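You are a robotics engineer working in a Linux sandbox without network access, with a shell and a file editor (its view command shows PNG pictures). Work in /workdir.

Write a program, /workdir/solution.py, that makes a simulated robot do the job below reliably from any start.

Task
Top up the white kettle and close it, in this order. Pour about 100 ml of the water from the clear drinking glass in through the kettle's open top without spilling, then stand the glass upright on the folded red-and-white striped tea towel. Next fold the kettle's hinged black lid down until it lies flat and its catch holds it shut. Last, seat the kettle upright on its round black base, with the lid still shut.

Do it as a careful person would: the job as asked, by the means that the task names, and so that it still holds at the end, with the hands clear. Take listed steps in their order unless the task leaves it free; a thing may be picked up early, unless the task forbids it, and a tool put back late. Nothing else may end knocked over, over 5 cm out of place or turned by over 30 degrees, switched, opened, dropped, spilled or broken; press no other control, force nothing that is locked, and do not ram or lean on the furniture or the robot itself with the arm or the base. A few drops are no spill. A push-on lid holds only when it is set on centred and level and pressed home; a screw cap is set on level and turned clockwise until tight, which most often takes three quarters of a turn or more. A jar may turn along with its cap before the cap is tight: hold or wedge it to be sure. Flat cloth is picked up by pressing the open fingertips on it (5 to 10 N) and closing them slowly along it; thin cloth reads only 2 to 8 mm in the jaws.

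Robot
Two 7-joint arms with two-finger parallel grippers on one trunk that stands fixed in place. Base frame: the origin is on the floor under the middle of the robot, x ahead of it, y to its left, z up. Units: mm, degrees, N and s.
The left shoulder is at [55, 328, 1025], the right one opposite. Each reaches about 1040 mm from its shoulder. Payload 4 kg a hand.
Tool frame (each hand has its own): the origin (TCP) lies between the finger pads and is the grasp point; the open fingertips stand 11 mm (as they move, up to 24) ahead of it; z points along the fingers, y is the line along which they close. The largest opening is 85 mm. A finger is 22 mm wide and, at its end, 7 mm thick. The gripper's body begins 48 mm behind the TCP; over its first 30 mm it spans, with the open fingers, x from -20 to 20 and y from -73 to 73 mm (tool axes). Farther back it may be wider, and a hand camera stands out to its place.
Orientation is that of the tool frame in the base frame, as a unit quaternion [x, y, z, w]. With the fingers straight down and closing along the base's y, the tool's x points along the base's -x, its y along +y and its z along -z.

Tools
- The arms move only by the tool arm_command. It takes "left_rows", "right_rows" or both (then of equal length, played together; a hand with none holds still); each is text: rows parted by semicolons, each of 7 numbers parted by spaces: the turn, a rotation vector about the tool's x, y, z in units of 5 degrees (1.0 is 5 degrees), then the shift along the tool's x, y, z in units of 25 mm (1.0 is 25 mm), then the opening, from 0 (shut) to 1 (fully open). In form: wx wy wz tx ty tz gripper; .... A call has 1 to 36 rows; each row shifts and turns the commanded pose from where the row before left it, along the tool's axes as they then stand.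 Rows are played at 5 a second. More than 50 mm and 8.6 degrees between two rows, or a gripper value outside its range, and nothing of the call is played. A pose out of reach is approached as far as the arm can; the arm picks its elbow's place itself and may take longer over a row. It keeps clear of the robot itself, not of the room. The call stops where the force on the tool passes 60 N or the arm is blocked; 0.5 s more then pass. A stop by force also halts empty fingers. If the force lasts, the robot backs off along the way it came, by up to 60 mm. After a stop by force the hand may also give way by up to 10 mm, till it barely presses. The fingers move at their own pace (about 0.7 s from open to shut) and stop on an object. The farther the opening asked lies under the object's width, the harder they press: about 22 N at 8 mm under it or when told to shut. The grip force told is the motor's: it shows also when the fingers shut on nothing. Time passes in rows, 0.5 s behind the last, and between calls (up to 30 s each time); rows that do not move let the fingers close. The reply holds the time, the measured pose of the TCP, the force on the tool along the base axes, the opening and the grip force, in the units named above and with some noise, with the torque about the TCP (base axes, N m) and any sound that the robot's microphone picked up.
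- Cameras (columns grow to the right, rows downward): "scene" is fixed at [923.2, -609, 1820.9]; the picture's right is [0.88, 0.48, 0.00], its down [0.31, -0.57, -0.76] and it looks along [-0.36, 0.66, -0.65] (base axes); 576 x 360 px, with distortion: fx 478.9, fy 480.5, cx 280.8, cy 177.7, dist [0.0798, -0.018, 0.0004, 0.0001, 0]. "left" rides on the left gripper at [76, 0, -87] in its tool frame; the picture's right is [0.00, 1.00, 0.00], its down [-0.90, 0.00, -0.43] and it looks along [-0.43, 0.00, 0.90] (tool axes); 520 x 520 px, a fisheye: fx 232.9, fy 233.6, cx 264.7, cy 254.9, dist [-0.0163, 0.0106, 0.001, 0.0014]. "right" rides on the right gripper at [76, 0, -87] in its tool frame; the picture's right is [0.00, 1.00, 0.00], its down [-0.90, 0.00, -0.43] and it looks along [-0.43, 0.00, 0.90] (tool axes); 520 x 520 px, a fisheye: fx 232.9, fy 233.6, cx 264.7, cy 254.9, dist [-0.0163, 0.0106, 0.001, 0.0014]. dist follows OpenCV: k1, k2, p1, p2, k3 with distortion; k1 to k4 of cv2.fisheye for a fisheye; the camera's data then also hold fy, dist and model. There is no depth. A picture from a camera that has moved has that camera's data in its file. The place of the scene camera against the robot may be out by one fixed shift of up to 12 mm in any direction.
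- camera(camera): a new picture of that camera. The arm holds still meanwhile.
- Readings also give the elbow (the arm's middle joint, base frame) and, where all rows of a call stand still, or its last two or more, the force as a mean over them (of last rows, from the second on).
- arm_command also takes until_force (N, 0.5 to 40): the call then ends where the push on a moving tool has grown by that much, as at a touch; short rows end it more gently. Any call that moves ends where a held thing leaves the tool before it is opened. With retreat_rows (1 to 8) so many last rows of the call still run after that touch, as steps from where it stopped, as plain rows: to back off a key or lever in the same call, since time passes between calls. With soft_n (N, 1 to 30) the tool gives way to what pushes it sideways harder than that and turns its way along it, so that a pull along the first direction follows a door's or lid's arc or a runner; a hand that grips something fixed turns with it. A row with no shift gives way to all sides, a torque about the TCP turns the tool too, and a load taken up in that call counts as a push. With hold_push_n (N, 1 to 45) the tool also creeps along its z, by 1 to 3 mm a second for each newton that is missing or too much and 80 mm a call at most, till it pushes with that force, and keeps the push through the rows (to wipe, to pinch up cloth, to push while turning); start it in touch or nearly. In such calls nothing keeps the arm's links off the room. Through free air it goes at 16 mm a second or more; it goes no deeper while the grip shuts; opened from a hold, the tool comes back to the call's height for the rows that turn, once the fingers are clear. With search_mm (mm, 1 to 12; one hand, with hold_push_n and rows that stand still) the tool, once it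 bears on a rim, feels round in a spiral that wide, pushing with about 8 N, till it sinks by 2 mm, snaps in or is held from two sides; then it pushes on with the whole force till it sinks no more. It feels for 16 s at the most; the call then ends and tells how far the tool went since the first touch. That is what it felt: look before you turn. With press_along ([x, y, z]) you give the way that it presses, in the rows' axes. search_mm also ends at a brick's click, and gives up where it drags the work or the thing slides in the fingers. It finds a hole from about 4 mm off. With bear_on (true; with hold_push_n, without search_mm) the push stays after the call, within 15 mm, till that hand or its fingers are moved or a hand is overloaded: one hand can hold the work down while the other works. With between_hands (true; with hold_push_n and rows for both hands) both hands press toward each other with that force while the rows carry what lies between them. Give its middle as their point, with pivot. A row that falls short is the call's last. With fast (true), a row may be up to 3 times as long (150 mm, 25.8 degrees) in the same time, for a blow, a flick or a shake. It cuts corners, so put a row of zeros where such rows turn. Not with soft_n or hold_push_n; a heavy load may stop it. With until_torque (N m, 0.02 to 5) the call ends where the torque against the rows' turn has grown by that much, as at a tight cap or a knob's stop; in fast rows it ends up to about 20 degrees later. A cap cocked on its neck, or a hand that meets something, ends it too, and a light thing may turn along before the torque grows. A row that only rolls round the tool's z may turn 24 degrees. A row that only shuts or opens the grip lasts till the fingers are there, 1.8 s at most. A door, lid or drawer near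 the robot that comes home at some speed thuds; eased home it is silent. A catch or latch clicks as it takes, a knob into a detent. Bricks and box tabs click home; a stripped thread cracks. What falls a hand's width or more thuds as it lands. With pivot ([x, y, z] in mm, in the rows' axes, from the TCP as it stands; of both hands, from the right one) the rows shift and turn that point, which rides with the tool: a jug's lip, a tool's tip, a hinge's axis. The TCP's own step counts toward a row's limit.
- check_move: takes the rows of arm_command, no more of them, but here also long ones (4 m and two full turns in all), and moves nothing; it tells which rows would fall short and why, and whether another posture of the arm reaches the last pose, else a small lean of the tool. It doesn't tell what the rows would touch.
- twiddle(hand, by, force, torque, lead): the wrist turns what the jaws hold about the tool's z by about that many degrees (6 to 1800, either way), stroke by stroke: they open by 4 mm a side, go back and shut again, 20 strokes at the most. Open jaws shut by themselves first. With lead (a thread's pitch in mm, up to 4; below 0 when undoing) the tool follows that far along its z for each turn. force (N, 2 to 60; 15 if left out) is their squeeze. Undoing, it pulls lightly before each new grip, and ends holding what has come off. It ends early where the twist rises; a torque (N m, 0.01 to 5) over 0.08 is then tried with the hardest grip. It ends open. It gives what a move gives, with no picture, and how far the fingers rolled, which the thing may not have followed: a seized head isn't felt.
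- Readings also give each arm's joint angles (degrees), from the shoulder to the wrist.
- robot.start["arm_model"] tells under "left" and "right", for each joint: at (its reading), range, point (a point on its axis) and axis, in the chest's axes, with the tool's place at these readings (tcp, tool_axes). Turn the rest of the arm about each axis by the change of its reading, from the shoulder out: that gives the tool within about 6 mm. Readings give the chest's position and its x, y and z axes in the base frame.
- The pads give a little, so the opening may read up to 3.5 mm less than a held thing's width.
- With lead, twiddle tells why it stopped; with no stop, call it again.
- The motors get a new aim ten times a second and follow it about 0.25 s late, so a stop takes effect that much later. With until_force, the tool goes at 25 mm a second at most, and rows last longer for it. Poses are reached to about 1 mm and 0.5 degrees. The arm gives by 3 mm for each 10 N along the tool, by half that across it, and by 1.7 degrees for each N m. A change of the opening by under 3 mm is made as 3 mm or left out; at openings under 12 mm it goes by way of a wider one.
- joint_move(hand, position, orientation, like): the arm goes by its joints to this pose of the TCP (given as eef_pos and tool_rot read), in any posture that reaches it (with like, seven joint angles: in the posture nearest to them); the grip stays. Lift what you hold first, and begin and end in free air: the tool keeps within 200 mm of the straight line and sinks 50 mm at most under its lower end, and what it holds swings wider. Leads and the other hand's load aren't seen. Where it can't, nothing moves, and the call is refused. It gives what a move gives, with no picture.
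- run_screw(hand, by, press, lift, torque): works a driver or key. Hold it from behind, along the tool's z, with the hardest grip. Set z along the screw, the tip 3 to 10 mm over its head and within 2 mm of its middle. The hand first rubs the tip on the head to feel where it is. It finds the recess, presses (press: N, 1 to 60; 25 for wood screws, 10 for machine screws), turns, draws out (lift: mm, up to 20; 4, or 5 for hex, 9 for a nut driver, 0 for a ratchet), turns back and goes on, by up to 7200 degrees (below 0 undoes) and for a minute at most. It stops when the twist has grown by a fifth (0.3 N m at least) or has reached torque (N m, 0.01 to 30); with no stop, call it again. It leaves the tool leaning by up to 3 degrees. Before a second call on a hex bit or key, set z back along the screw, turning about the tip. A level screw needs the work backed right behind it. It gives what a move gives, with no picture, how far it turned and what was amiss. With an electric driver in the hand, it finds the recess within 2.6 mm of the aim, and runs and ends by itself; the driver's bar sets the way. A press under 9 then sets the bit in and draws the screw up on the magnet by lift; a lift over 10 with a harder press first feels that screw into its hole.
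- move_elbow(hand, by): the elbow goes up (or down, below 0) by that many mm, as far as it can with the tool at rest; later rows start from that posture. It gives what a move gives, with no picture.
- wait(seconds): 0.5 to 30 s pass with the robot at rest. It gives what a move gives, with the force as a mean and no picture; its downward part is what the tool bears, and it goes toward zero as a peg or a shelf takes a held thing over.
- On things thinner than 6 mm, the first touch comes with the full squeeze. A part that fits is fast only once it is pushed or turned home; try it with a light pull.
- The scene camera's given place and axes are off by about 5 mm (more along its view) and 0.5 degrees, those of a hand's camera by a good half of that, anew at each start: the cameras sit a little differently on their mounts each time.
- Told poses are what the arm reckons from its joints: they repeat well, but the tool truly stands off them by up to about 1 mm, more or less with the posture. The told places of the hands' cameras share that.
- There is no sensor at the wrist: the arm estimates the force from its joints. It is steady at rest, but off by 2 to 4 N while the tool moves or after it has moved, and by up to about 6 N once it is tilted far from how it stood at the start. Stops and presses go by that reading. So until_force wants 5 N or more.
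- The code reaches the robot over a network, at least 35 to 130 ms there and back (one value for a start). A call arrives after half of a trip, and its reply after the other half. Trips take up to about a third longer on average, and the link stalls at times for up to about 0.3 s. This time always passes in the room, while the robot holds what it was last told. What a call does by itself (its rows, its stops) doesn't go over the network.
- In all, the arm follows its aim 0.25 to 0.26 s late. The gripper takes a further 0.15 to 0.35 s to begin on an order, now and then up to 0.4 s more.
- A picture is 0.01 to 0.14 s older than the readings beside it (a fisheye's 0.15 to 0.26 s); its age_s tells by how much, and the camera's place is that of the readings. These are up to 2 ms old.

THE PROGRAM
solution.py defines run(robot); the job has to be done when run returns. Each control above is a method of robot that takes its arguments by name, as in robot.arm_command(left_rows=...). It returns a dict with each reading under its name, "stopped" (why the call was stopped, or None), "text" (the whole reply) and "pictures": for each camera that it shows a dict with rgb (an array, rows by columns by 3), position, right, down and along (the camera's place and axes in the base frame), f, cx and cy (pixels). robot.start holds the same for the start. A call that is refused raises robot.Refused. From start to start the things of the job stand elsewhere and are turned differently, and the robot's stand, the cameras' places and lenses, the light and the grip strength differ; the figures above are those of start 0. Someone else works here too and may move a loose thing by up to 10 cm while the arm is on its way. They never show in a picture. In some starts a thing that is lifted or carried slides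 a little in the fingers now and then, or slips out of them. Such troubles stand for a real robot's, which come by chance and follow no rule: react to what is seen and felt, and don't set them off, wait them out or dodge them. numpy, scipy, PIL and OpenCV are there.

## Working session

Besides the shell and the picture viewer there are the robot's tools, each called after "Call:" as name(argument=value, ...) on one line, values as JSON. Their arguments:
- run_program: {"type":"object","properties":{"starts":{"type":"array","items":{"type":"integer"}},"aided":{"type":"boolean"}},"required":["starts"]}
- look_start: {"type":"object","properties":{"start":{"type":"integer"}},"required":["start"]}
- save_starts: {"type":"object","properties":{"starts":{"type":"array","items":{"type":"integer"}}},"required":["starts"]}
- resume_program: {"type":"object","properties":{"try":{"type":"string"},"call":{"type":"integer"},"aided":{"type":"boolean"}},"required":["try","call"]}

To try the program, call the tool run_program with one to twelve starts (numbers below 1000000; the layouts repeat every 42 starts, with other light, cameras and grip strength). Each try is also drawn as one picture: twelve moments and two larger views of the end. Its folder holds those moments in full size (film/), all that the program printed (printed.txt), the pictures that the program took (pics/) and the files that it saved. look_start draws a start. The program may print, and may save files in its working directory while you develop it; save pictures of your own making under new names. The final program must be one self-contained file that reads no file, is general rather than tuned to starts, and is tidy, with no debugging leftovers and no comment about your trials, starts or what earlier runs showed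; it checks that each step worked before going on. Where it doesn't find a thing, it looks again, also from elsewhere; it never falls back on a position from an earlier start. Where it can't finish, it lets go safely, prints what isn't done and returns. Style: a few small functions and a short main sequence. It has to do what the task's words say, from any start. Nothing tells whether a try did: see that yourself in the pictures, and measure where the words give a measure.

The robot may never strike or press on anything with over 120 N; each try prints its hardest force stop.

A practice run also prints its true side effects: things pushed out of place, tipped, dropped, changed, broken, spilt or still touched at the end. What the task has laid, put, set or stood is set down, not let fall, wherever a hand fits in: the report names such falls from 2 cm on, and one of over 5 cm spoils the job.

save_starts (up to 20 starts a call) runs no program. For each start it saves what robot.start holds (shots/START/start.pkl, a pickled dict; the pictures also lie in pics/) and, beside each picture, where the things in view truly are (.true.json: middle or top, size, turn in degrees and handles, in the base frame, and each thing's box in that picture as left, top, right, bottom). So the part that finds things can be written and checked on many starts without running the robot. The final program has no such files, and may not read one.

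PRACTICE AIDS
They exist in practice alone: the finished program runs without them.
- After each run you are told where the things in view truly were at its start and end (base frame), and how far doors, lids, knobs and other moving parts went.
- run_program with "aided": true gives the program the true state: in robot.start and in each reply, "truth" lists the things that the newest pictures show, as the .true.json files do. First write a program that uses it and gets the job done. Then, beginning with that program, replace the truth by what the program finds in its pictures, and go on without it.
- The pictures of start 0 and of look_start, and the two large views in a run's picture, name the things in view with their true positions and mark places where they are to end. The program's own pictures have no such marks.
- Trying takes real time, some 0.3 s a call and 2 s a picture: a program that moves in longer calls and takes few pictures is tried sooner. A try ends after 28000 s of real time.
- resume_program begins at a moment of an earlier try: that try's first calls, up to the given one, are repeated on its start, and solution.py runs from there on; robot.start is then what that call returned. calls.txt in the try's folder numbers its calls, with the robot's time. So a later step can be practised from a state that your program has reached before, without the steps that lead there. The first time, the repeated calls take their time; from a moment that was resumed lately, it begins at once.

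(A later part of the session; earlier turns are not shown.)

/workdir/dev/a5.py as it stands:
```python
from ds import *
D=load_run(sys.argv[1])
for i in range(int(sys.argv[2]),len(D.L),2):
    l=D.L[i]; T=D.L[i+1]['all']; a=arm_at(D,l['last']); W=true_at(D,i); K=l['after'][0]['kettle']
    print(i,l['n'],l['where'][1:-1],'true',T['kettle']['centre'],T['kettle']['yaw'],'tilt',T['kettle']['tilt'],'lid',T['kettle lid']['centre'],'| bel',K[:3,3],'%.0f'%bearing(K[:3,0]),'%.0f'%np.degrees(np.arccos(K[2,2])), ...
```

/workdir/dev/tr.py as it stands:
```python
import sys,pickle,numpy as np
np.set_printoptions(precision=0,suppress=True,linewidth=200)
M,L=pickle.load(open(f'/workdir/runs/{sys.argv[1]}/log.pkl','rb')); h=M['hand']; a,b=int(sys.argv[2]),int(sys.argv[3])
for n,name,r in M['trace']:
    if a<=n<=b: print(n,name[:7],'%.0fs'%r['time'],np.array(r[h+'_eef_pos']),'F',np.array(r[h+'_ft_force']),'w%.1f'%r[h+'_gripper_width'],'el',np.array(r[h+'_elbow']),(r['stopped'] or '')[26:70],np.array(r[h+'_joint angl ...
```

Call:
run_program(starts=[5043,5089,5137,5182,5226,5269,5312,5355,5399,5419,5464,5507], aided=true)

```text
start 5043: the program ran to its end; ended at 323 s after 233 calls; force stops 0; side effects: none; picture: runs/045_start5043/film.png
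truly, at the start (base frame, mm): drinking glass middle [616.0, -38.0, 956.0], turned 75.0 degrees; kettle middle [870.0, 63.0, 1008.0], turned -98.0 degrees; folded tea towel middle [626.0, 202.0, 918.0], turned 30.0 degrees; kettle lid middle [868.0, 41.0, 1166.0], turned to 81.8 degrees (shut 0.0, open 82.0); kettle base top [897.0, 303.0, 927.0], turned 85.0 degrees
truly, at the end (base frame, mm): drinking glass middle [625.0, 200.0, 973.0], turned 69.0 degrees; kettle middle [888.0, 271.0, 1024.0], turned -101.0 degrees; folded tea towel middle [626.0, 202.0, 918.0], turned 30.0 degrees; kettle lid middle [894.0, 298.0, 1125.0], turned to -0.0 degrees (shut 0.0, open 82.0); kettle switch middle [789.0, 267.0, 948.0], turned to 0.0 degrees (shut 0.0, open 14.0); kettle base middle [897.0, 303.0, 921.0], turned 175.0 degrees; kettle base cord middle [960.0, 153.0, 974.0]; top kitchen unit drawer middle [725.0, 199.0, 787.0], slid to 0.0 (shut 0.0, open 475.0); kettle base plug middle [1088.0, 140.0, 1080.0], turned -90.0 degrees; empty condensed milk tin middle [1030.0, 30.0, 951.0], turned -180.0 degrees; washing-up liquid cap middle [1008.0, -69.0, 1091.0], turned -90.0 degrees; bottle of washing-up liquid middle [1008.0, -69.0, 1002.0], turned -90.0 degrees; second kitchen unit drawer middle [725.0, 199.0, 642.0], slid to 0.0 (shut 0.0, open 475.0)
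truly, parts that move: kettle lid turns from 0 (shut) to 82 (open) degrees: 81.8 at the start, -0 to 81.9 on the way, -0 at the end; kettle switch turns from 0 (shut) to 14 (open) degrees: 0 at the start, 0 to 0 on the way, 0 at the end; top kitchen unit drawer slides from 0 (shut) to 475 (open) mm: 0 at the start, 0 to 0 on the way, 0 at the end; second kitchen unit drawer slides from 0 (shut) to 475 (open) mm: 0 at the start, 0 to 0 on the way, 0 at the end; tap spout turns from 0 (shut) to 60 (open) degrees: 0 at the start, 0 to 0 on the way, 0 at the end
A  againl w2 SHIFT glass [ 79.  -12.7] MOVED8 gl 83 unwind water 178 -> 81 seats [20. 20.] arrange [  0. -15.] [155 click] seats [20. 20.] lift 15 short 0 UNSEEN54 ba UNSEEN56 ba off [-1.9 -0.8 17.4] F11 final [-3.3 -1.6]All done.
 END [-2.7  0.4] z -1.0 tilt 0 cpu48

start 5089: the program ran to its end; ended at 240 s after 149 calls; force stops 0; side effects: none; picture: runs/045_start5089/film.png
truly, at the start (base frame, mm): drinking glass middle [649.0, -24.0, 956.0], turned -72.0 degrees; kettle middle [843.0, 109.0, 1008.0], turned -102.0 degrees; folded tea towel middle [571.0, 227.0, 918.0], turned -1.0 degrees; kettle lid middle [839.0, 88.0, 1166.0], turned to 81.8 degrees (shut 0.0, open 82.0); kettle base top [915.0, 357.0, 927.0], turned 89.0 degrees
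truly, at the end (base frame, mm): drinking glass middle [646.0, -24.0, 956.0], turned -73.0 degrees; kettle middle [843.0, 109.0, 1008.0], turned -102.0 degrees; folded tea towel middle [571.0, 227.0, 918.0], turned -1.0 degrees; kettle lid middle [850.0, 137.0, 1109.0], turned to -0.0 degrees (shut 0.0, open 82.0); kettle base top [915.0, 357.0, 927.0], turned 89.0 degrees; kettle switch middle [744.0, 106.0, 932.0], turned to 0.0 degrees (shut 0.0, open 14.0); top kitchen unit drawer middle [725.0, 249.0, 787.0], slid to 0.0 (shut 0.0, open 475.0); bottle of washing-up liquid middle [1008.0, -19.0, 1002.0], turned -90.0 degrees; washing-up liquid cap middle [1008.0, -19.0, 1091.0], turned -90.0 degrees
truly, parts that move: kettle lid turns from 0 (shut) to 82 (open) degrees: 81.8 at the start, -0 to 81.8 on the way, -0 at the end; kettle switch turns from 0 (shut) to 14 (open) degrees: 0 at the start, 0 to 0 on the way, 0 at the end; top kitchen unit drawer slides from 0 (shut) to 475 (open) mm: 0 at the start, 0 to 0 on the way, 0 at the end; tap spout turns from 0 (shut) to 60 (open) degrees: 0 at the start, 0 to 0 on the way, 0 at the end; second kitchen unit drawer slides from 0 (shut) to 475 (open) mm: 0 at the start, 0 to 0 on the way, 0 at the end
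B  againl w2 unwind SHIFT kettle [ 33.2 -76.7] [60 click] MOVED14 ke 122 ERR14 ke 76/8 UNSEEN16 ke ERR16 ke 76/8Trouble: the kettle's lid is not open.
 MOVED18 ke 76 UNSEEN26 ke LID0Trouble: the kettle's lid is not open.
Not done: pouring the water, standing the glass on the towel, shutting the lid, seating the kettle on its base.
 END [ -65.1 -215.7] z -17.0 tilt 0 cpu42

start 5137: the program ran to its end; ended at 480 s after 328 calls; force stops 0; side effects: none; picture: runs/045_start5137/film.png
truly, at the start (base frame, mm): drinking glass middle [656.0, -9.0, 956.0], turned 131.0 degrees; kettle middle [862.0, -67.0, 1008.0], turned -100.0 degrees; folded tea towel middle [606.0, 317.0, 918.0], turned 131.0 degrees; kettle lid middle [859.0, -88.0, 1166.0], turned to 81.8 degrees (shut 0.0, open 82.0); kettle base top [889.0, 242.0, 927.0], turned 120.0 degrees
truly, at the end (base frame, mm): drinking glass middle [608.0, 315.0, 973.0], turned 137.0 degrees; kettle middle [872.0, 269.0, 1024.0], turned 124.0 degrees; folded tea towel middle [606.0, 317.0, 918.0], turned 131.0 degrees; kettle lid middle [887.0, 245.0, 1125.0], turned to -0.0 degrees (shut 0.0, open 82.0); kettle base middle [889.0, 242.0, 921.0], turned -150.0 degrees; kettle base cord middle [998.0, 105.0, 958.0]; top kitchen unit drawer middle [725.0, 199.0, 787.0], slid to 0.0 (shut 0.0, open 475.0); kettle base plug middle [1088.0, 140.0, 1080.0], turned -90.0 degrees; empty condensed milk tin middle [1030.0, 30.0, 951.0], turned -180.0 degrees; washing-up liquid cap middle [1008.0, -69.0, 1091.0], turned -90.0 degrees; bottle of washing-up liquid middle [1008.0, -69.0, 1002.0], turned -90.0 degrees; second kitchen unit drawer middle [725.0, 199.0, 642.0], slid to 0.0 (shut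 0.0, open 475.0)
truly, parts that move: kettle lid turns from 0 (shut) to 82 (open) degrees: 81.8 at the start, -0 to 82 on the way, -0 at the end; kettle switch turns from 0 (shut) to 14 (open) degrees: 0 at the start, 0 to 0 on the way, 0 at the end; top kitchen unit drawer slides from 0 (shut) to 475 (open) mm: 0 at the start, 0 to 0 on the way, 0 at the end; second kitchen unit drawer slides from 0 (shut) to 475 (open) mm: 0 at the start, 0 to 0 on the way, 0 at the end; tap spout turns from 0 (shut) to 60 (open) degrees: 0 at the start, 0 to 0 on the way, 0 at the end; tap lever turns from 0 (shut) to 40 (open) degrees: -0 at the start, -0 to -0 on the way, -0 at the end
C l w2 unwind water 188 -> 91 SHIFT towel [ 62.1 -65. ] MOVED28 to 88 seats [20. 20.] arrange [  0. -45.] arrange [  0. -45.] arrange [60.  0.] arrange [  0. -45.] [251 click] seats [20. 20.] lift 15 short 0 off [ 2.5  0.2 17.4] F14 final [ 0.  -0.1]All done.
 END [ 1.5 -0.4] z -1.0 tilt 0 cpu43

start 5182: the program ran to its end; ended at 445 s after 298 calls; force stops 0; side effects: none; picture: runs/045_start5182/film.png
truly, at the start (base frame, mm): drinking glass middle [595.0, 43.0, 956.0], turned -58.0 degrees; kettle middle [865.0, 145.0, 1008.0], turned -98.0 degrees; folded tea towel middle [611.0, 413.0, 918.0], turned 164.0 degrees; kettle lid middle [862.0, 123.0, 1166.0], turned to 81.8 degrees (shut 0.0, open 82.0); kettle base top [895.0, 386.0, 927.0], turned 81.0 degrees
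truly, at the end (base frame, mm): drinking glass middle [608.0, 416.0, 973.0], turned -39.0 degrees; kettle middle [896.0, 359.0, 1024.0], turned -92.0 degrees; folded tea towel middle [611.0, 413.0, 918.0], turned 164.0 degrees; kettle lid middle [897.0, 387.0, 1125.0], turned to -0.0 degrees (shut 0.0, open 82.0); kettle base top [895.0, 387.0, 927.0], turned 81.0 degrees; kettle switch middle [798.0, 338.0, 948.0], turned to 0.0 degrees (shut 0.0, open 14.0); kettle base middle [895.0, 387.0, 921.0], turned 171.0 degrees; kettle base cord middle [956.0, 227.0, 973.0]; top kitchen unit drawer middle [725.0, 249.0, 787.0], slid to 0.0 (shut 0.0, open 475.0); kettle base plug middle [1088.0, 190.0, 1080.0], turned -90.0 degrees; empty condensed milk tin middle [1030.0, 80.0, 951.0], turned -180.0 degrees; washing-up liquid cap middle [1008.0, -19.0, 1091.0], turned -90.0 degrees; bottle of washing-up liquid middle [1008.0, -19.0, 1002.0], turned -90.0 degrees; second kitchen unit drawer middle [725.0, 249.0, 642.0], slid to 0.0 (shut 0.0, open 475.0)
truly, parts that move: kettle lid turns from 0 (shut) to 82 (open) degrees: 81.8 at the start, -0 to 81.8 on the way, -0 at the end; kettle switch turns from 0 (shut) to 14 (open) degrees: 0 at the start, 0 to 0 on the way, 0 at the end; top kitchen unit drawer slides from 0 (shut) to 475 (open) mm: 0 at the start, 0 to 0 on the way, 0 at the end; second kitchen unit drawer slides from 0 (shut) to 475 (open) mm: 0 at the start, 0 to 0 on the way, 0 at the end; tap spout turns from 0 (shut) to 60 (open) degrees: 0 at the start, 0 to 0 on the way, 0 at the end
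D  againl w2 unwind water 186 -> 88 down 5.2 SHIFT kettle [ 25.2 -59.4] seats [20. 20.] arrange [  0. -45.] MOVED34 ke 66 arrange [ 0. 15.] unwind [210 click] ERR46 ke 5/2 seats [20. 20.] lift 16 short 0 ERR58 ke 12/1 ERR60 ke 5/1 off [ 1.   8.8 20.1] F-1 ERR62 ke 6/2 off [ 0.6  5.8 18.9] F-2 ERR66 ke 7/3 final [-1.1  1.4]All done.
 END [2.2 5. ] z -1.0 tilt 0 cpu78

start 5226: the program ran to its end; ended at 307 s after 231 calls; force stops 0; side effects: none; picture: runs/045_start5226/film.png
truly, at the start (base frame, mm): drinking glass middle [518.0, -46.0, 956.0], turned 11.0 degrees; kettle middle [768.0, -11.0, 1008.0], turned -140.0 degrees; folded tea towel middle [693.0, 315.0, 918.0], turned -62.0 degrees; kettle lid middle [752.0, -26.0, 1166.0], turned to 81.8 degrees (shut 0.0, open 82.0); kettle base top [928.0, 339.0, 927.0], turned -180.0 degrees
truly, at the end (base frame, mm): drinking glass middle [691.0, 313.0, 973.0], turned 9.0 degrees; kettle middle [922.0, 310.0, 1024.0], turned -97.0 degrees; folded tea towel middle [693.0, 315.0, 918.0], turned -62.0 degrees; kettle lid middle [926.0, 338.0, 1125.0], turned to -0.0 degrees (shut 0.0, open 82.0); kettle switch middle [823.0, 298.0, 948.0], turned to 0.0 degrees (shut 0.0, open 14.0); kettle base middle [928.0, 339.0, 921.0], turned -90.0 degrees; top kitchen unit drawer middle [725.0, 199.0, 787.0], slid to 0.0 (shut 0.0, open 475.0); kettle base cord middle [1052.0, 198.0, 942.0]; kettle base plug middle [1088.0, 140.0, 1080.0], turned -90.0 degrees; empty condensed milk tin middle [1030.0, 30.0, 951.0], turned -180.0 degrees; washing-up liquid cap middle [1008.0, -69.0, 1091.0], turned -90.0 degrees; bottle of washing-up liquid middle [1008.0, -69.0, 1002.0], turned -90.0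 degrees; second kitchen unit drawer middle [725.0, 199.0, 642.0], slid to 0.0 (shut 0.0, open 475.0)
truly, parts that move: kettle lid turns from 0 (shut) to 82 (open) degrees: 81.8 at the start, -0 to 81.8 on the way, -0 at the end; kettle switch turns from 0 (shut) to 14 (open) degrees: 0 at the start, 0 to 0 on the way, 0 at the end; top kitchen unit drawer slides from 0 (shut) to 475 (open) mm: 0 at the start, 0 to 0 on the way, 0 at the end; second kitchen unit drawer slides from 0 (shut) to 475 (open) mm: 0 at the start, 0 to 0 on the way, 0 at the end; tap spout turns from 0 (shut) to 60 (open) degrees: 0 at the start, 0 to 0 on the way, 0 at the end
E l w2 unwind UNSEEN8 gl water 181 -> 88 seats [12. 18.] [144 click] seats [12. 19.] SHIFT kettle [-3.5 73.8] MOVED42 ke 73 lift 16 short 15 ERR52 ke 5/1 ERR54 ke 6/1 ERR56 ke 5/1 off [-2.   1.3 15.5] F13 final [-1.2  2.5]All done.
 END [-2.   3.8] z -1.0 tilt 0 cpu37

start 5269: the program ran to its end; ended at 403 s after 276 calls; force stops 0; side effects: none; picture: runs/045_start5269/film.png
truly, at the start (base frame, mm): drinking glass middle [583.0, -50.0, 956.0], turned -73.0 degrees; kettle middle [862.0, 134.0, 1008.0], turned 179.0 degrees; folded tea towel middle [613.0, 432.0, 918.0], turned -84.0 degrees; kettle lid middle [840.0, 134.0, 1166.0], turned to 81.8 degrees (shut 0.0, open 82.0); kettle base top [866.0, 367.0, 927.0], turned 97.0 degrees
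truly, at the end (base frame, mm): drinking glass middle [612.0, 429.0, 973.0], turned -43.0 degrees; kettle middle [866.0, 332.0, 1024.0], turned -94.0 degrees; folded tea towel middle [613.0, 432.0, 918.0], turned -84.0 degrees; kettle lid middle [869.0, 360.0, 1125.0], turned to -0.0 degrees (shut 0.0, open 82.0); kettle base top [866.0, 367.0, 927.0], turned 97.0 degrees; kettle switch middle [768.0, 316.0, 948.0], turned to 0.0 degrees (shut 0.0, open 14.0); kettle base middle [866.0, 367.0, 921.0], turned -173.0 degrees; kettle base cord middle [958.0, 207.0, 968.0]; top kitchen unit drawer middle [725.0, 249.0, 787.0], slid to 0.0 (shut 0.0, open 475.0); kettle base plug middle [1088.0, 190.0, 1080.0], turned -90.0 degrees; empty condensed milk tin middle [1030.0, 80.0, 951.0], turned -180.0 degrees; washing-up liquid cap middle [1008.0, -19.0, 1091.0], turned -90.0 degrees; bottle of washing-up liquid middle [1008.0, -19.0, 1002.0], turned -90.0 degrees; second kitchen unit drawer middle [725.0, 249.0, 642.0], slid to 0.0 (shut 0.0, open 475.0)
truly, parts that move: kettle lid turns from 0 (shut) to 82 (open) degrees: 81.8 at the start, -0 to 82 on the way, -0 at the end; kettle switch turns from 0 (shut) to 14 (open) degrees: 0 at the start, 0 to 0 on the way, 0 at the end; top kitchen unit drawer slides from 0 (shut) to 475 (open) mm: 0 at the start, 0 to 0 on the way, 0 at the end; tap spout turns from 0 (shut) to 60 (open) degrees: 0 at the start, 0 to 0 on the way, 0 at the end; second kitchen unit drawer slides from 0 (shut) to 475 (open) mm: 0 at the start, 0 to 0 on the way, 0 at the end
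F  againl w2 arrange [ 0. 38.] arrange [ 0. 30.] unwind water 151 -> 55 seats [20. 20.] [189 click] seats [20. 20.] lift 15 SHIFT base [61.3 -5.3] short 15 MOVED54 ba 60 off [ 1.6  0.4 17.5] F15 final [ 0.8 -3.7]All done.
 END [ 2.3 -2.1] z -1.0 tilt 0 cpu52

start 5312: the program ran to its end; ended at 367 s after 269 calls; force stops 0; side effects: none; picture: runs/045_start5312/film.png
truly, at the start (base frame, mm): drinking glass middle [519.0, 1.0, 956.0], turned -90.0 degrees; kettle middle [728.0, -64.0, 1008.0], turned -126.0 degrees; folded tea towel middle [604.0, 387.0, 918.0], turned 52.0 degrees; kettle lid middle [716.0, -82.0, 1166.0], turned to 81.8 degrees (shut 0.0, open 82.0); kettle base top [891.0, 343.0, 927.0], turned 148.0 degrees
truly, at the end (base frame, mm): drinking glass middle [603.0, 387.0, 973.0], turned -79.0 degrees; kettle middle [881.0, 313.0, 1024.0], turned -108.0 degrees; folded tea towel middle [604.0, 387.0, 918.0], turned 52.0 degrees; kettle lid middle [890.0, 339.0, 1125.0], turned to -0.0 degrees (shut 0.0, open 82.0); kettle base top [891.0, 343.0, 927.0], turned 148.0 degrees; kettle switch middle [782.0, 320.0, 948.0], turned to 0.0 degrees (shut 0.0, open 14.0); kettle base middle [891.0, 343.0, 921.0], turned -122.0 degrees; top kitchen unit drawer middle [725.0, 199.0, 787.0], slid to 0.0 (shut 0.0, open 475.0); kettle base cord middle [1018.0, 172.0, 943.0]; kettle base plug middle [1088.0, 140.0, 1080.0], turned -90.0 degrees; empty condensed milk tin middle [1030.0, 30.0, 951.0], turned -180.0 degrees; washing-up liquid cap middle [1008.0, -69.0, 1091.0], turned -90.0 degrees; second kitchen unit drawer middle [725.0, 199.0, 642.0], slid to 0.0 (shut 0.0, open 475.0)
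truly, parts that move: kettle lid turns from 0 (shut) to 82 (open) degrees: 81.8 at the start, -0 to 81.8 on the way, -0 at the end; kettle switch turns from 0 (shut) to 14 (open) degrees: 0 at the start, 0 to 0 on the way, 0 at the end; top kitchen unit drawer slides from 0 (shut) to 475 (open) mm: 0 at the start, 0 to 0 on the way, 0 at the end; second kitchen unit drawer slides from 0 (shut) to 475 (open) mm: 0 at the start, 0 to 0 on the way, 0 at the end; tap spout turns from 0 (shut) to 60 (open) degrees: 0 at the start, 0 to 0 on the way, 0 at the end
G l w2 unwind water 191Trouble: INJECTED.
 UNSEEN26 gl UNSEEN30 gl seats [20. 20.] [195 click] seats [20. 20.] lift 16 short 0 off [-0.   0.7 19. ] F17 final [-2.  -1.1]All done.
 END [0.2 1.4] z -1.0 tilt 0 cpu34

start 5355: the program ran to its end; ended at 544 s after 385 calls; force stops 0; side effects: none; picture: runs/045_start5355/film.png
truly, at the start (base frame, mm): drinking glass middle [684.0, -66.0, 956.0], turned -125.0 degrees; kettle middle [804.0, 105.0, 1008.0], turned 177.0 degrees; folded tea towel middle [694.0, 406.0, 918.0], turned -80.0 degrees; kettle lid middle [782.0, 106.0, 1166.0], turned to 81.8 degrees (shut 0.0, open 82.0); kettle base top [963.0, 348.0, 927.0], turned 179.0 degrees
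truly, at the end (base frame, mm): drinking glass middle [700.0, 407.0, 973.0], turned -104.0 degrees; kettle middle [946.0, 376.0, 1024.0], turned 117.0 degrees; folded tea towel middle [694.0, 406.0, 918.0], turned -80.0 degrees; kettle lid middle [958.0, 350.0, 1125.0], turned to -0.0 degrees (shut 0.0, open 82.0); kettle base middle [963.0, 348.0, 921.0], turned -91.0 degrees; top kitchen unit drawer middle [775.0, 249.0, 787.0], slid to 0.0 (shut 0.0, open 475.0); kettle base cord middle [1100.0, 218.0, 943.0]; kettle base plug middle [1138.0, 190.0, 1080.0], turned -90.0 degrees; empty condensed milk tin middle [1080.0, 80.0, 951.0], turned -180.0 degrees; washing-up liquid cap middle [1058.0, -19.0, 1091.0], turned -90.0 degrees; bottle of washing-up liquid middle [1058.0, -19.0, 1002.0], turned -90.0 degrees; second kitchen unit drawer middle [775.0, 249.0, 642.0], slid to 0.0 (shut 0.0, open 475.0)
truly, parts that move: kettle lid turns from 0 (shut) to 82 (open) degrees: 81.8 at the start, -0 to 81.9 on the way, -0 at the end; kettle switch turns from 0 (shut) to 14 (open) degrees: 0 at the start, 0 to 0 on the way, 0 at the end; top kitchen unit drawer slides from 0 (shut) to 475 (open) mm: 0 at the start, 0 to 0 on the way, 0 at the end; second kitchen unit drawer slides from 0 (shut) to 475 (open) mm: 0 at the start, 0 to 0 on the way, 0 at the end
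H l w2 arrange [ 0. 60.] unwind water 185 -> 91 ERR32 gl 6 seats [-2.  9.] arrange [  0. -45.] arrange [  0. -45.] [228 click] seats [-2. 11.] lift 16 short 15 cannotTrouble: INJECTED.
 seats [-2. 10.] unwind lift 15 short 15 cannot cannot cannot off [ 0.   0.4 18. ] F13 final [-5.3 -2. ]All done.
 END [-2.  -1.4] z -1.0 tilt 0 cpu49

start 5399: the program ran to its end; ended at 331 s after 249 calls; force stops 0; side effects: none; picture: runs/045_start5399/film.png
truly, at the start (base frame, mm): drinking glass middle [521.0, 12.0, 956.0], turned 36.0 degrees; kettle middle [738.0, 5.0, 1008.0], turned -177.0 degrees; folded tea towel middle [702.0, 329.0, 918.0], turned 0.0 degrees; kettle lid middle [716.0, 3.0, 1166.0], turned to 81.8 degrees (shut 0.0, open 82.0); kettle base top [913.0, 256.0, 927.0], turned -89.0 degrees
truly, at the end (base frame, mm): drinking glass middle [702.0, 330.0, 973.0], turned 95.0 degrees; kettle middle [905.0, 224.0, 1024.0], turned -101.0 degrees; folded tea towel middle [702.0, 329.0, 918.0], turned 0.0 degrees; kettle lid middle [912.0, 252.0, 1125.0], turned to -0.0 degrees (shut 0.0, open 82.0); kettle switch middle [806.0, 220.0, 948.0], turned to 0.0 degrees (shut 0.0, open 14.0); kettle base middle [913.0, 256.0, 921.0], turned 1.0 degrees; kettle base cord middle [1016.0, 245.0, 953.0]; top kitchen unit drawer middle [725.0, 199.0, 787.0], slid to 0.0 (shut 0.0, open 475.0); kettle base plug middle [1088.0, 140.0, 1080.0], turned -90.0 degrees; empty condensed milk tin middle [1030.0, 30.0, 951.0], turned -180.0 degrees; washing-up liquid cap middle [1008.0, -69.0, 1091.0], turned -90.0 degrees; bottle of washing-up liquid middle [1008.0, -69.0, 1002.0], turned -90.0 degrees; second kitchen unit drawer middle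 [725.0, 199.0, 642.0], slid to 0.0 (shut 0.0, open 475.0)
truly, parts that move: kettle lid turns from 0 (shut) to 82 (open) degrees: 81.8 at the start, -0 to 81.9 on the way, -0 at the end; kettle switch turns from 0 (shut) to 14 (open) degrees: 0 at the start, 0 to 0 on the way, 0 at the end; top kitchen unit drawer slides from 0 (shut) to 475 (open) mm: 0 at the start, 0 to 0 on the way, 0 at the end; second kitchen unit drawer slides from 0 (shut) to 475 (open) mm: 0 at the start, 0 to 0 on the way, 0 at the end; tap spout turns from 0 (shut) to 60 (open) degrees: 0 at the start, 0 to 0 on the way, 0 at the end
I l w2 arrange [ 0. 45.] unwind water 150 -> 91 water 91 -> 50 seats [20. 19.] [171 click] seats [20. 18.] lift 17 short 0 off [ 1.   0.4 15.4] F12 final [-1.8 -0.4]All done.
 END [-1.7  0.4] z -1.0 tilt 0 cpu33

start 5419: the program ran to its end; ended at 799 s after 566 calls; force stops 1, the hardest at 61 N; side effects: kettle base was pushed out of place; picture: runs/045_start5419/film.png
truly, at the start (base frame, mm): drinking glass middle [608.0, 65.0, 956.0], turned 143.0 degrees; kettle middle [881.0, -23.0, 1008.0], turned 89.0 degrees; folded tea towel middle [604.0, 340.0, 918.0], turned 143.0 degrees; kettle lid middle [880.0, -1.0, 1166.0], turned to 81.8 degrees (shut 0.0, open 82.0); kettle base top [953.0, 324.0, 927.0], turned -107.0 degrees
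truly, at the end (base frame, mm): drinking glass middle [601.0, 338.0, 973.0], turned 170.0 degrees; kettle middle [975.0, 312.0, 1024.0], turned 127.0 degrees; folded tea towel middle [604.0, 340.0, 918.0], turned 144.0 degrees; kettle lid middle [991.0, 289.0, 1125.0], turned to -0.0 degrees (shut 0.0, open 82.0); kettle base middle [990.0, 283.0, 921.0], turned 6.0 degrees; kettle base plug middle [1088.0, 140.0, 1080.0], turned -90.0 degrees; kettle base cord middle [1064.0, 268.0, 957.0]; empty condensed milk tin middle [1030.0, 30.0, 951.0], turned -180.0 degrees; washing-up liquid cap middle [1008.0, -69.0, 1091.0], turned -90.0 degrees; top kitchen unit drawer middle [725.0, 199.0, 787.0], slid to 0.0 (shut 0.0, open 475.0); bottle of washing-up liquid middle [1008.0, -69.0, 1002.0], turned -90.0 degrees
truly, parts that move: kettle lid turns from 0 (shut) to 82 (open) degrees: 81.8 at the start, -0 to 82 on the way, -0 at the end; top kitchen unit drawer slides from 0 (shut) to 475 (open) mm: 0 at the start, 0 to 0 on the way, 0 at the end; tap spout turns from 0 (shut) to 60 (open) degrees: 0 at the start, 0 to 0 on the way, 0 at the end; second kitchen unit drawer slides from 0 (shut) to 475 (open) mm: 0 at the start, 0 to 0 on the way, 0 at the end; kettle switch turns from 0 (shut) to 14 (open) degrees: 0 at the start, 0 to 0 on the way, 0 at the end; tap lever turns from 0 (shut) to 40 (open) degrees: -0 at the start, -0 to -0 on the way, -0 at the end
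J  againl w2 arrange [ 0. 50.] arrange [ 0. 53.] arrange [ 0. 45.] MOVED22 ti 35 ERR22 ti 46 MOVED26 ti 45 ERR26 gl 7 regrasp down 18.4 MOVED28 ti 35 ERR28 ti 37 MOVED32 ti 35 water 187 -> 90 seats [-2. 12.] arrange [  0. -30.] arrange [  0. -45.] arrange [60.  0.] arrange [  0. -45.] [385 click] seats [-2. 12.] unwind lift 18 short 15 cannot cannot cannotTrouble: the arm stopped: stopped in row 15 (left hand): the arm was blocked (hand on something outside); the commanded pose is now the measured one.
 down 71.1 MOVED84 ke 84 MOVED84 ba 57 seats [-66. -10.] arrange [  0. -30.] lift 15 short 60 cannot off [ 2.2  1.2 18.6] F10 final [2.1 2.8]All done.
 END [4.9 2.6] z -1.0 tilt 0 cpu86

start 5464: the program ran to its end; ended at 502 s after 354 calls; force stops 0; side effects: none; picture: runs/045_start5464/film.png
truly, at the start (base frame, mm): drinking glass middle [640.0, -130.0, 956.0], turned -3.0 degrees; kettle middle [864.0, 2.0, 1008.0], turned -98.0 degrees; folded tea towel middle [605.0, 136.0, 918.0], turned -46.0 degrees; kettle lid middle [861.0, -20.0, 1166.0], turned to 81.8 degrees (shut 0.0, open 82.0); kettle base top [888.0, 303.0, 927.0], turned 54.0 degrees
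truly, at the end (base frame, mm): drinking glass middle [603.0, 135.0, 973.0], turned -1.0 degrees; kettle middle [872.0, 330.0, 1024.0], turned 123.0 degrees; folded tea towel middle [605.0, 136.0, 918.0], turned -46.0 degrees; kettle lid middle [887.0, 307.0, 1125.0], turned to -0.0 degrees (shut 0.0, open 82.0); kettle base cord middle [942.0, 189.0, 978.0]; kettle base middle [888.0, 303.0, 921.0], turned 144.0 degrees; top kitchen unit drawer middle [725.0, 199.0, 787.0], slid to 0.0 (shut 0.0, open 475.0); kettle base plug middle [1088.0, 140.0, 1080.0], turned -90.0 degrees; empty condensed milk tin middle [1030.0, 30.0, 951.0], turned -180.0 degrees; washing-up liquid cap middle [1008.0, -69.0, 1091.0], turned -90.0 degrees; bottle of washing-up liquid middle [1008.0, -69.0, 1002.0], turned -90.0 degrees; second kitchen unit drawer middle [725.0, 199.0, 642.0], slid to 0.0 (shut 0.0, open 475.0)
truly, parts that move: kettle lid turns from 0 (shut) to 82 (open) degrees: 81.8 at the start, -0 to 81.9 on the way, -0 at the end; kettle switch turns from 0 (shut) to 14 (open) degrees: 0 at the start, 0 to 0 on the way, 0 at the end; top kitchen unit drawer slides from 0 (shut) to 475 (open) mm: 0 at the start, 0 to 0 on the way, 0 at the end; second kitchen unit drawer slides from 0 (shut) to 475 (open) mm: 0 at the start, 0 to 0 on the way, 0 at the end; tap spout turns from 0 (shut) to 60 (open) degrees: 0 at the start, 0 to 0 on the way, 0 at the end
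K l w2 unwind water 155 -> 60Trouble: INJECTED.
 seats [20. 20.] arrange [  0. -45.] arrange [  0. -45.] arrange [  0. -45.] [268 click] seats [20. 20.] unwind lift 14 short 0 off [ 1.4  2.3 18.9] F10 final [-1.   0.3]All done.
 END [ 2.  -0.7] z -1.0 tilt 0 cpu46

start 5507: the program ran to its end; ended at 496 s after 372 calls; force stops 0; side effects: none; picture: runs/045_start5507/film.png
truly, at the start (base frame, mm): drinking glass middle [655.0, 134.0, 956.0], turned 72.0 degrees; kettle middle [914.0, 33.0, 1008.0], turned -89.0 degrees; folded tea towel middle [646.0, 362.0, 918.0], turned 129.0 degrees; kettle lid middle [915.0, 11.0, 1166.0], turned to 81.8 degrees (shut 0.0, open 82.0); kettle base top [934.0, 329.0, 927.0], turned 163.0 degrees
truly, at the end (base frame, mm): drinking glass middle [646.0, 360.0, 973.0], turned 64.0 degrees; kettle middle [915.0, 354.0, 1024.0], turned 136.0 degrees; folded tea towel middle [646.0, 362.0, 918.0], turned 129.0 degrees; kettle lid middle [934.0, 334.0, 1125.0], turned to -0.0 degrees (shut 0.0, open 82.0); kettle base middle [934.0, 329.0, 921.0], turned -107.0 degrees; kettle base cord middle [1075.0, 176.0, 943.0]; top kitchen unit drawer middle [775.0, 199.0, 787.0], slid to 0.0 (shut 0.0, open 475.0); kettle base plug middle [1138.0, 140.0, 1080.0], turned -90.0 degrees; empty condensed milk tin middle [1080.0, 30.0, 951.0], turned -180.0 degrees; washing-up liquid cap middle [1058.0, -69.0, 1091.0], turned -90.0 degrees; bottle of washing-up liquid middle [1058.0, -69.0, 1002.0], turned -90.0 degrees; second kitchen unit drawer middle [775.0, 199.0, 642.0], slid to 0.0 (shut 0.0, open 475.0)
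truly, parts that move: kettle lid turns from 0 (shut) to 82 (open) degrees: 81.8 at the start, -0 to 81.9 on the way, -0 at the end; kettle switch turns from 0 (shut) to 14 (open) degrees: 0 at the start, 0 to 0 on the way, 0 at the end; top kitchen unit drawer slides from 0 (shut) to 475 (open) mm: 0 at the start, 0 to 0 on the way, 0 at the end; second kitchen unit drawer slides from 0 (shut) to 475 (open) mm: 0 at the start, 0 to 0 on the way, 0 at the end; tap spout turns from 0 (shut) to 60 (open) degrees: 0 at the start, 0 to 0 on the way, 0 at the end
L l w2 SHIFT glass [ -9.1 -71.6] unwind UNSEEN8 gl ERR8 gl 72 UNSEEN10 gl ERR10 gl 72 water 156 -> 66 water 66 -> 56 seats [12. 20.] arrange [  0. -45.] arrange [  0. -45.] arrange [60.  0.] arrange [  0. -45.] [288 click] seats [12. 20.] unwind lift 14 short 0 cannot ERR76 ke 6/2 ERR78 ke 5/2 off [ 0.9 -0.6 18.7] F13 final [0.5 3.1]All done.
 END [4.7 2.1] z -1.0 tilt 0 cpu49
```

```bash
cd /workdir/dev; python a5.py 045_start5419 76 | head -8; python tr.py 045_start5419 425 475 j
```

```text
76 409 ['seat_kettle', 'hook_kettle', 'inspect', 'approach', 'observe'] true [811.0, -6.0, 1008.0] 123.0 tilt 0 lid [826.0, -30.0, 1109.0] | bel [828.5 -36.9 910. ] 122 0 tool yaw 20 base [953. 324.] [955.9 324.2]
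78 432 ['seat_kettle', 'hook_kettle', 'approach', 'observe'] true [811.0, -6.0, 1008.0] 123.0 tilt 0 lid [826.0, -30.0, 1109.0] | bel [830.8 -36.7 910. ] 123 0 tool yaw 31 base [953. 324.] [955.9 324.2]
80 441 ['seat_kettle', 'hook_kettle', 'observe'] true [819.0, -4.0, 1106.0] 120.0 tilt 3 lid [828.0, -24.0, 1209.0] | bel [ 841.1  -35.9 1011.9] 120 3 tool yaw 33 base [953. 324.] [955.9 324.2]
82 446 ['seat_kettle', 'lower_kettle', 'approach', 'observe'] true [932.0, 399.0, 1083.0] 179.0 tilt 19 lid [979.0, 425.0, 1173.0] | bel [ 947.   359.7 1002.9] 158 7 tool yaw 48 base [953. 324.] [955.9 324.2]
84 466 ['seat_kettle', 'inspect', 'approach', 'observe'] true [783.0, 59.0, 1008.0] 164.0 tilt 0 lid [810.0, 51.0, 1109.0] | bel [816.1  48.4 910. ] 164 0 tool yaw 30 base [990. 283.] [994.4 281.7]
86 472 ['seat_kettle', 'inspect', 'approach', 'observe'] true [783.0, 59.0, 1008.0] 164.0 tilt 0 lid [810.0, 51.0, 1109.0] | bel [816.1  48.4 910. ] 164 0 tool yaw 10 base [990. 283.] [994.4 281.7]
88 484 ['seat_kettle', 'best_side', 'arrange_kettle', 'approach', 'observe'] true [783.0, 59.0, 1008.0] 164.0 tilt 0 lid [810.0, 51.0, 1109.0] | bel [816.1  48.4 910. ] 164 0 tool yaw 34 base [990. 283.] [994.4 281.7]
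90 500 ['seat_kettle', 'best_side', 'arrange_kettle', 'observe'] true [791.0, 72.0, 1008.0] 133.0 tilt 0 lid [810.0, 51.0, 1109.0] | bel [816.4  46.6 910. ] 134 0 tool yaw 4 base [990. 283.] [994.4 281.7]
425 joint_m 592s [ 713.   85. 1198.] F [ 1. -0.  2.] w84.8 el [ 147.   56. 1332.]  [ 74.  42.  52.  95. -81. -41.   4.]
426 joint_m 593s [ 714.   72. 1150.] F [-0.  1.  4.] w84.8 el [ 149.   16. 1290.]  [ 76.  50.  55.  90. -98. -39.   8.]
427 joint_m 594s [ 714.   66. 1126.] F [-1. -1.  3.] w84.8 el [ 150.   -1. 1269.]  [  76.   54.   56.   87. -108.  -40.   12.]
428 joint_m 596s [ 715.   60. 1101.] F [0. 1. 3.] w84.8 el [ 153.  -15. 1246.]  [  76.   58.   58.   84. -118.  -40.   15.]
429 joint_m 597s [ 715.   54. 1077.] F [ 0. -0.  2.] w84.8 el [ 157.  -27. 1226.]  [  76.   61.   59.   80. -127.  -41.   19.]
430 joint_m 599s [ 716.   41. 1029.] F [ 2. -0.  3.] w84.8 el [ 166.  -46. 1181.]  [  76.   67.   62.   73. -146.  -44.   26.]
431 wait 600s [ 716.   41. 1029.] F [ 1. -0.  3.] w84.8 el [ 166.  -46. 1182.]  [  76.   67.   62.   73. -146.  -44.   26.]
434 arm_com 601s [ 717.   39. 1029.] F [ 0. -1.  1.] w84.8 el [ 172.  -45. 1179.]  [  75.   68.   62.   70. -146.  -47.   26.]
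435 arm_com 603s [ 775.   77. 1016.] F [1. 0. 2.] w84.8 el [ 223.  -33. 1162.]  [  67.   70.   62.   67. -146.  -42.   27.]
436 arm_com 604s [ 774.   76. 1029.] F [ 1. -1. -6.] w83.8 el [ 221.  -31. 1170.]  [  67.   69.   62.   67. -146.  -42.   28.]
437 arm_com 606s [ 775.   78. 1032.] F [-1.  1.  2.] w63.4 el [ 224.  -28. 1173.]  [  67.   69.   61.   66. -145.  -43.   30.]
438 arm_com 609s [ 775.   77. 1052.] F [  0.  -1. -15.] w63.4 el [ 220.  -22. 1190.]  [  67.   66.   61.   66. -145.  -43.   28.]
439 arm_com 612s [ 774.   76. 1126.] F [  0.  -1. -14.] w62.7 el [ 220.   -0. 1232.]  [  66.   60.   59.   62. -144.  -48.   37.]
440 wait 613s [ 774.   76. 1126.] F [  0.  -1. -14.] w62.7 el [ 220.   -0. 1232.]  [  66.   60.   59.   62. -144.  -48.   37.]
443 joint_m 622s [ 832.  320. 1131.] F [  1.   1. -12.] w60.5 el [ 306.   70. 1246.]  [  48.   58.   63.   68. -147.  -36.   44.]
444 joint_m 623s [ 854.  417. 1131.] F [  1.  -1. -13.] w61.1 el [ 351.  110. 1235.]  [  38.   59.   64.   64. -154.  -33.   53.]
445 wait 625s [ 855.  415. 1131.] F [  2.   2. -14.] w64.3 el [ 350.  110. 1236.]  [  38.   59.   64.   64. -154.  -32.   52.]
448 arm_com 628s [ 862.  407. 1127.] F [ 2. -4. -5.] w53.1 el [ 344.  119. 1253.] d): the held thing left the tool; the comman [  38.   56.   61.   66. -152.  -27.   55.]
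449 arm_com 630s [ 883.  432. 1152.] F [-1.  0.  2.] w56.3 el [ 329.  201. 1322.] d): the held thing left the tool; the comman [  27.   44.   49.   75. -142.   -3.   58.]
450 arm_com 632s [ 884.  432. 1149.] F [-4.  7. 15.] w60.2 el [ 327.  223. 1332.]  [  23.   43.   41.   73. -140.   -7.   62.]
451 arm_com 636s [ 877.  454. 1130.] F [-0. -3.  3.] w60.5 el [ 333.  222. 1327.] nd): the arm was blocked (hand on something  [  23.   44.   44.   76. -134.   -4.   55.]
452 joint_m 638s [ 866.  408. 1130.] F [-0.  4.  4.] w60.5 el [ 314.  206. 1336.]  [  27.   42.   43.   79. -119.   -6.   41.]
453 joint_m 640s [ 834.  239. 1111.] F [2. 1. 4.] w60.5 el [ 264.  117. 1325.]  [  48.   44.   50.   84. -111.  -11.   24.]
454 joint_m 642s [ 799.   77. 1108.] F [-1.  5. 16.] w54.4 el [ 217.   55. 1302.]  [  62.   48.   52.   79. -126.  -18.   33.]
455 arm_com 644s [ 800.   76. 1105.] F [-0.  0.  3.] w60.8 el [ 218.   57. 1304.] d): the force on the tool changed by as much [  61.   48.   52.   79. -126.  -18.   31.]
456 arm_com 645s [ 800.   76. 1105.] F [0. 0. 2.] w60.8 el [ 219.   59. 1305.] d): the force on the tool changed by as much [  61.   48.   51.   79. -125.  -18.   31.]
457 arm_com 647s [ 800.   76. 1105.] F [-0. -1.  3.] w60.8 el [ 220.   60. 1306.] d): the force on the tool changed by as much [  61.   47.   50.   79. -124.  -18.   31.]
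458 arm_com 648s [ 800.   76. 1105.] F [-1.  2.  4.] w60.8 el [ 220.   62. 1307.] d): the force on the tool changed by as much [  61.   47.   50.   79. -124.  -19.   31.]
459 arm_com 649s [ 801.   76. 1105.] F [-0.  2.  7.] w61.1 el [ 219.   58. 1304.]  [  61.   48.   51.   79. -124.  -18.   30.]
460 arm_com 652s [ 787.   87. 1099.] F [-2. -1.  4.] w85.1 el [ 228.   62. 1302.] nd): the force on the tool passed its limit  [  59.   48.   44.   72. -132.  -34.   34.]
461 arm_com 653s [ 787.   86. 1100.] F [-2.  0.  6.] w85.1 el [ 227.   56. 1297.]  [  60.   49.   46.   73. -131.  -34.   32.]
462 joint_m 654s [ 777.  130. 1102.] F [ 2. -3.  7.] w85.1 el [ 247.  131. 1345.]  [  48.   40.   25.   76. -116.  -40.   46.]
463 joint_m 656s [ 768.  165. 1094.] F [-0.  1.  0.] w85.1 el [ 254.  162. 1358.]  [  42.   37.   18.   78. -117.  -44.   64.]
464 joint_m 659s [ 757.  209. 1090.] F [ 1. -0.  1.] w85.1 el [ 276.  221. 1369.]  [  28.   35.   -1.   78. -110.  -53.   82.]
465 wait 660s [ 757.  209. 1090.] F [ 1. -0.  1.] w85.1 el [ 276.  221. 1369.]  [  28.   35.   -1.   78. -110.  -53.   82.]
468 joint_m 664s [ 761.  223. 1091.] F [ 1. -1.  0.] w85.1 el [ 274.  273. 1382.]  [  16.   32.  -14.   85. -100.  -47.   81.]
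469 joint_m 666s [ 766.  235. 1090.] F [ 2. -1.  1.] w85.1 el [ 277.  334. 1385.]  [  0.  32. -30.  90. -89. -42.  82.]
470 joint_m 667s [ 768.  242. 1090.] F [ 1. -1.  2.] w85.1 el [ 273.  356. 1387.]  [ -5.  31. -34.  92. -86. -38.  83.]
471 wait 668s [ 768.  242. 1090.] F [ 1. -1.  2.] w85.1 el [ 273.  356. 1387.]  [ -5.  31. -34.  92. -86. -38.  83.]
474 arm_com 671s [ 768.  242. 1090.] F [ 1. -1.  2.] w38.1 el [ 273.  356. 1387.]  [ -5.  31. -34.  92. -86. -38.  83.]
475 joint_m 673s [ 732.  210. 1100.] F [1. 1. 2.] w38.1 el [ 244.  306. 1403.]  [  9.  26. -22.  96. -87. -41.  74.]
```

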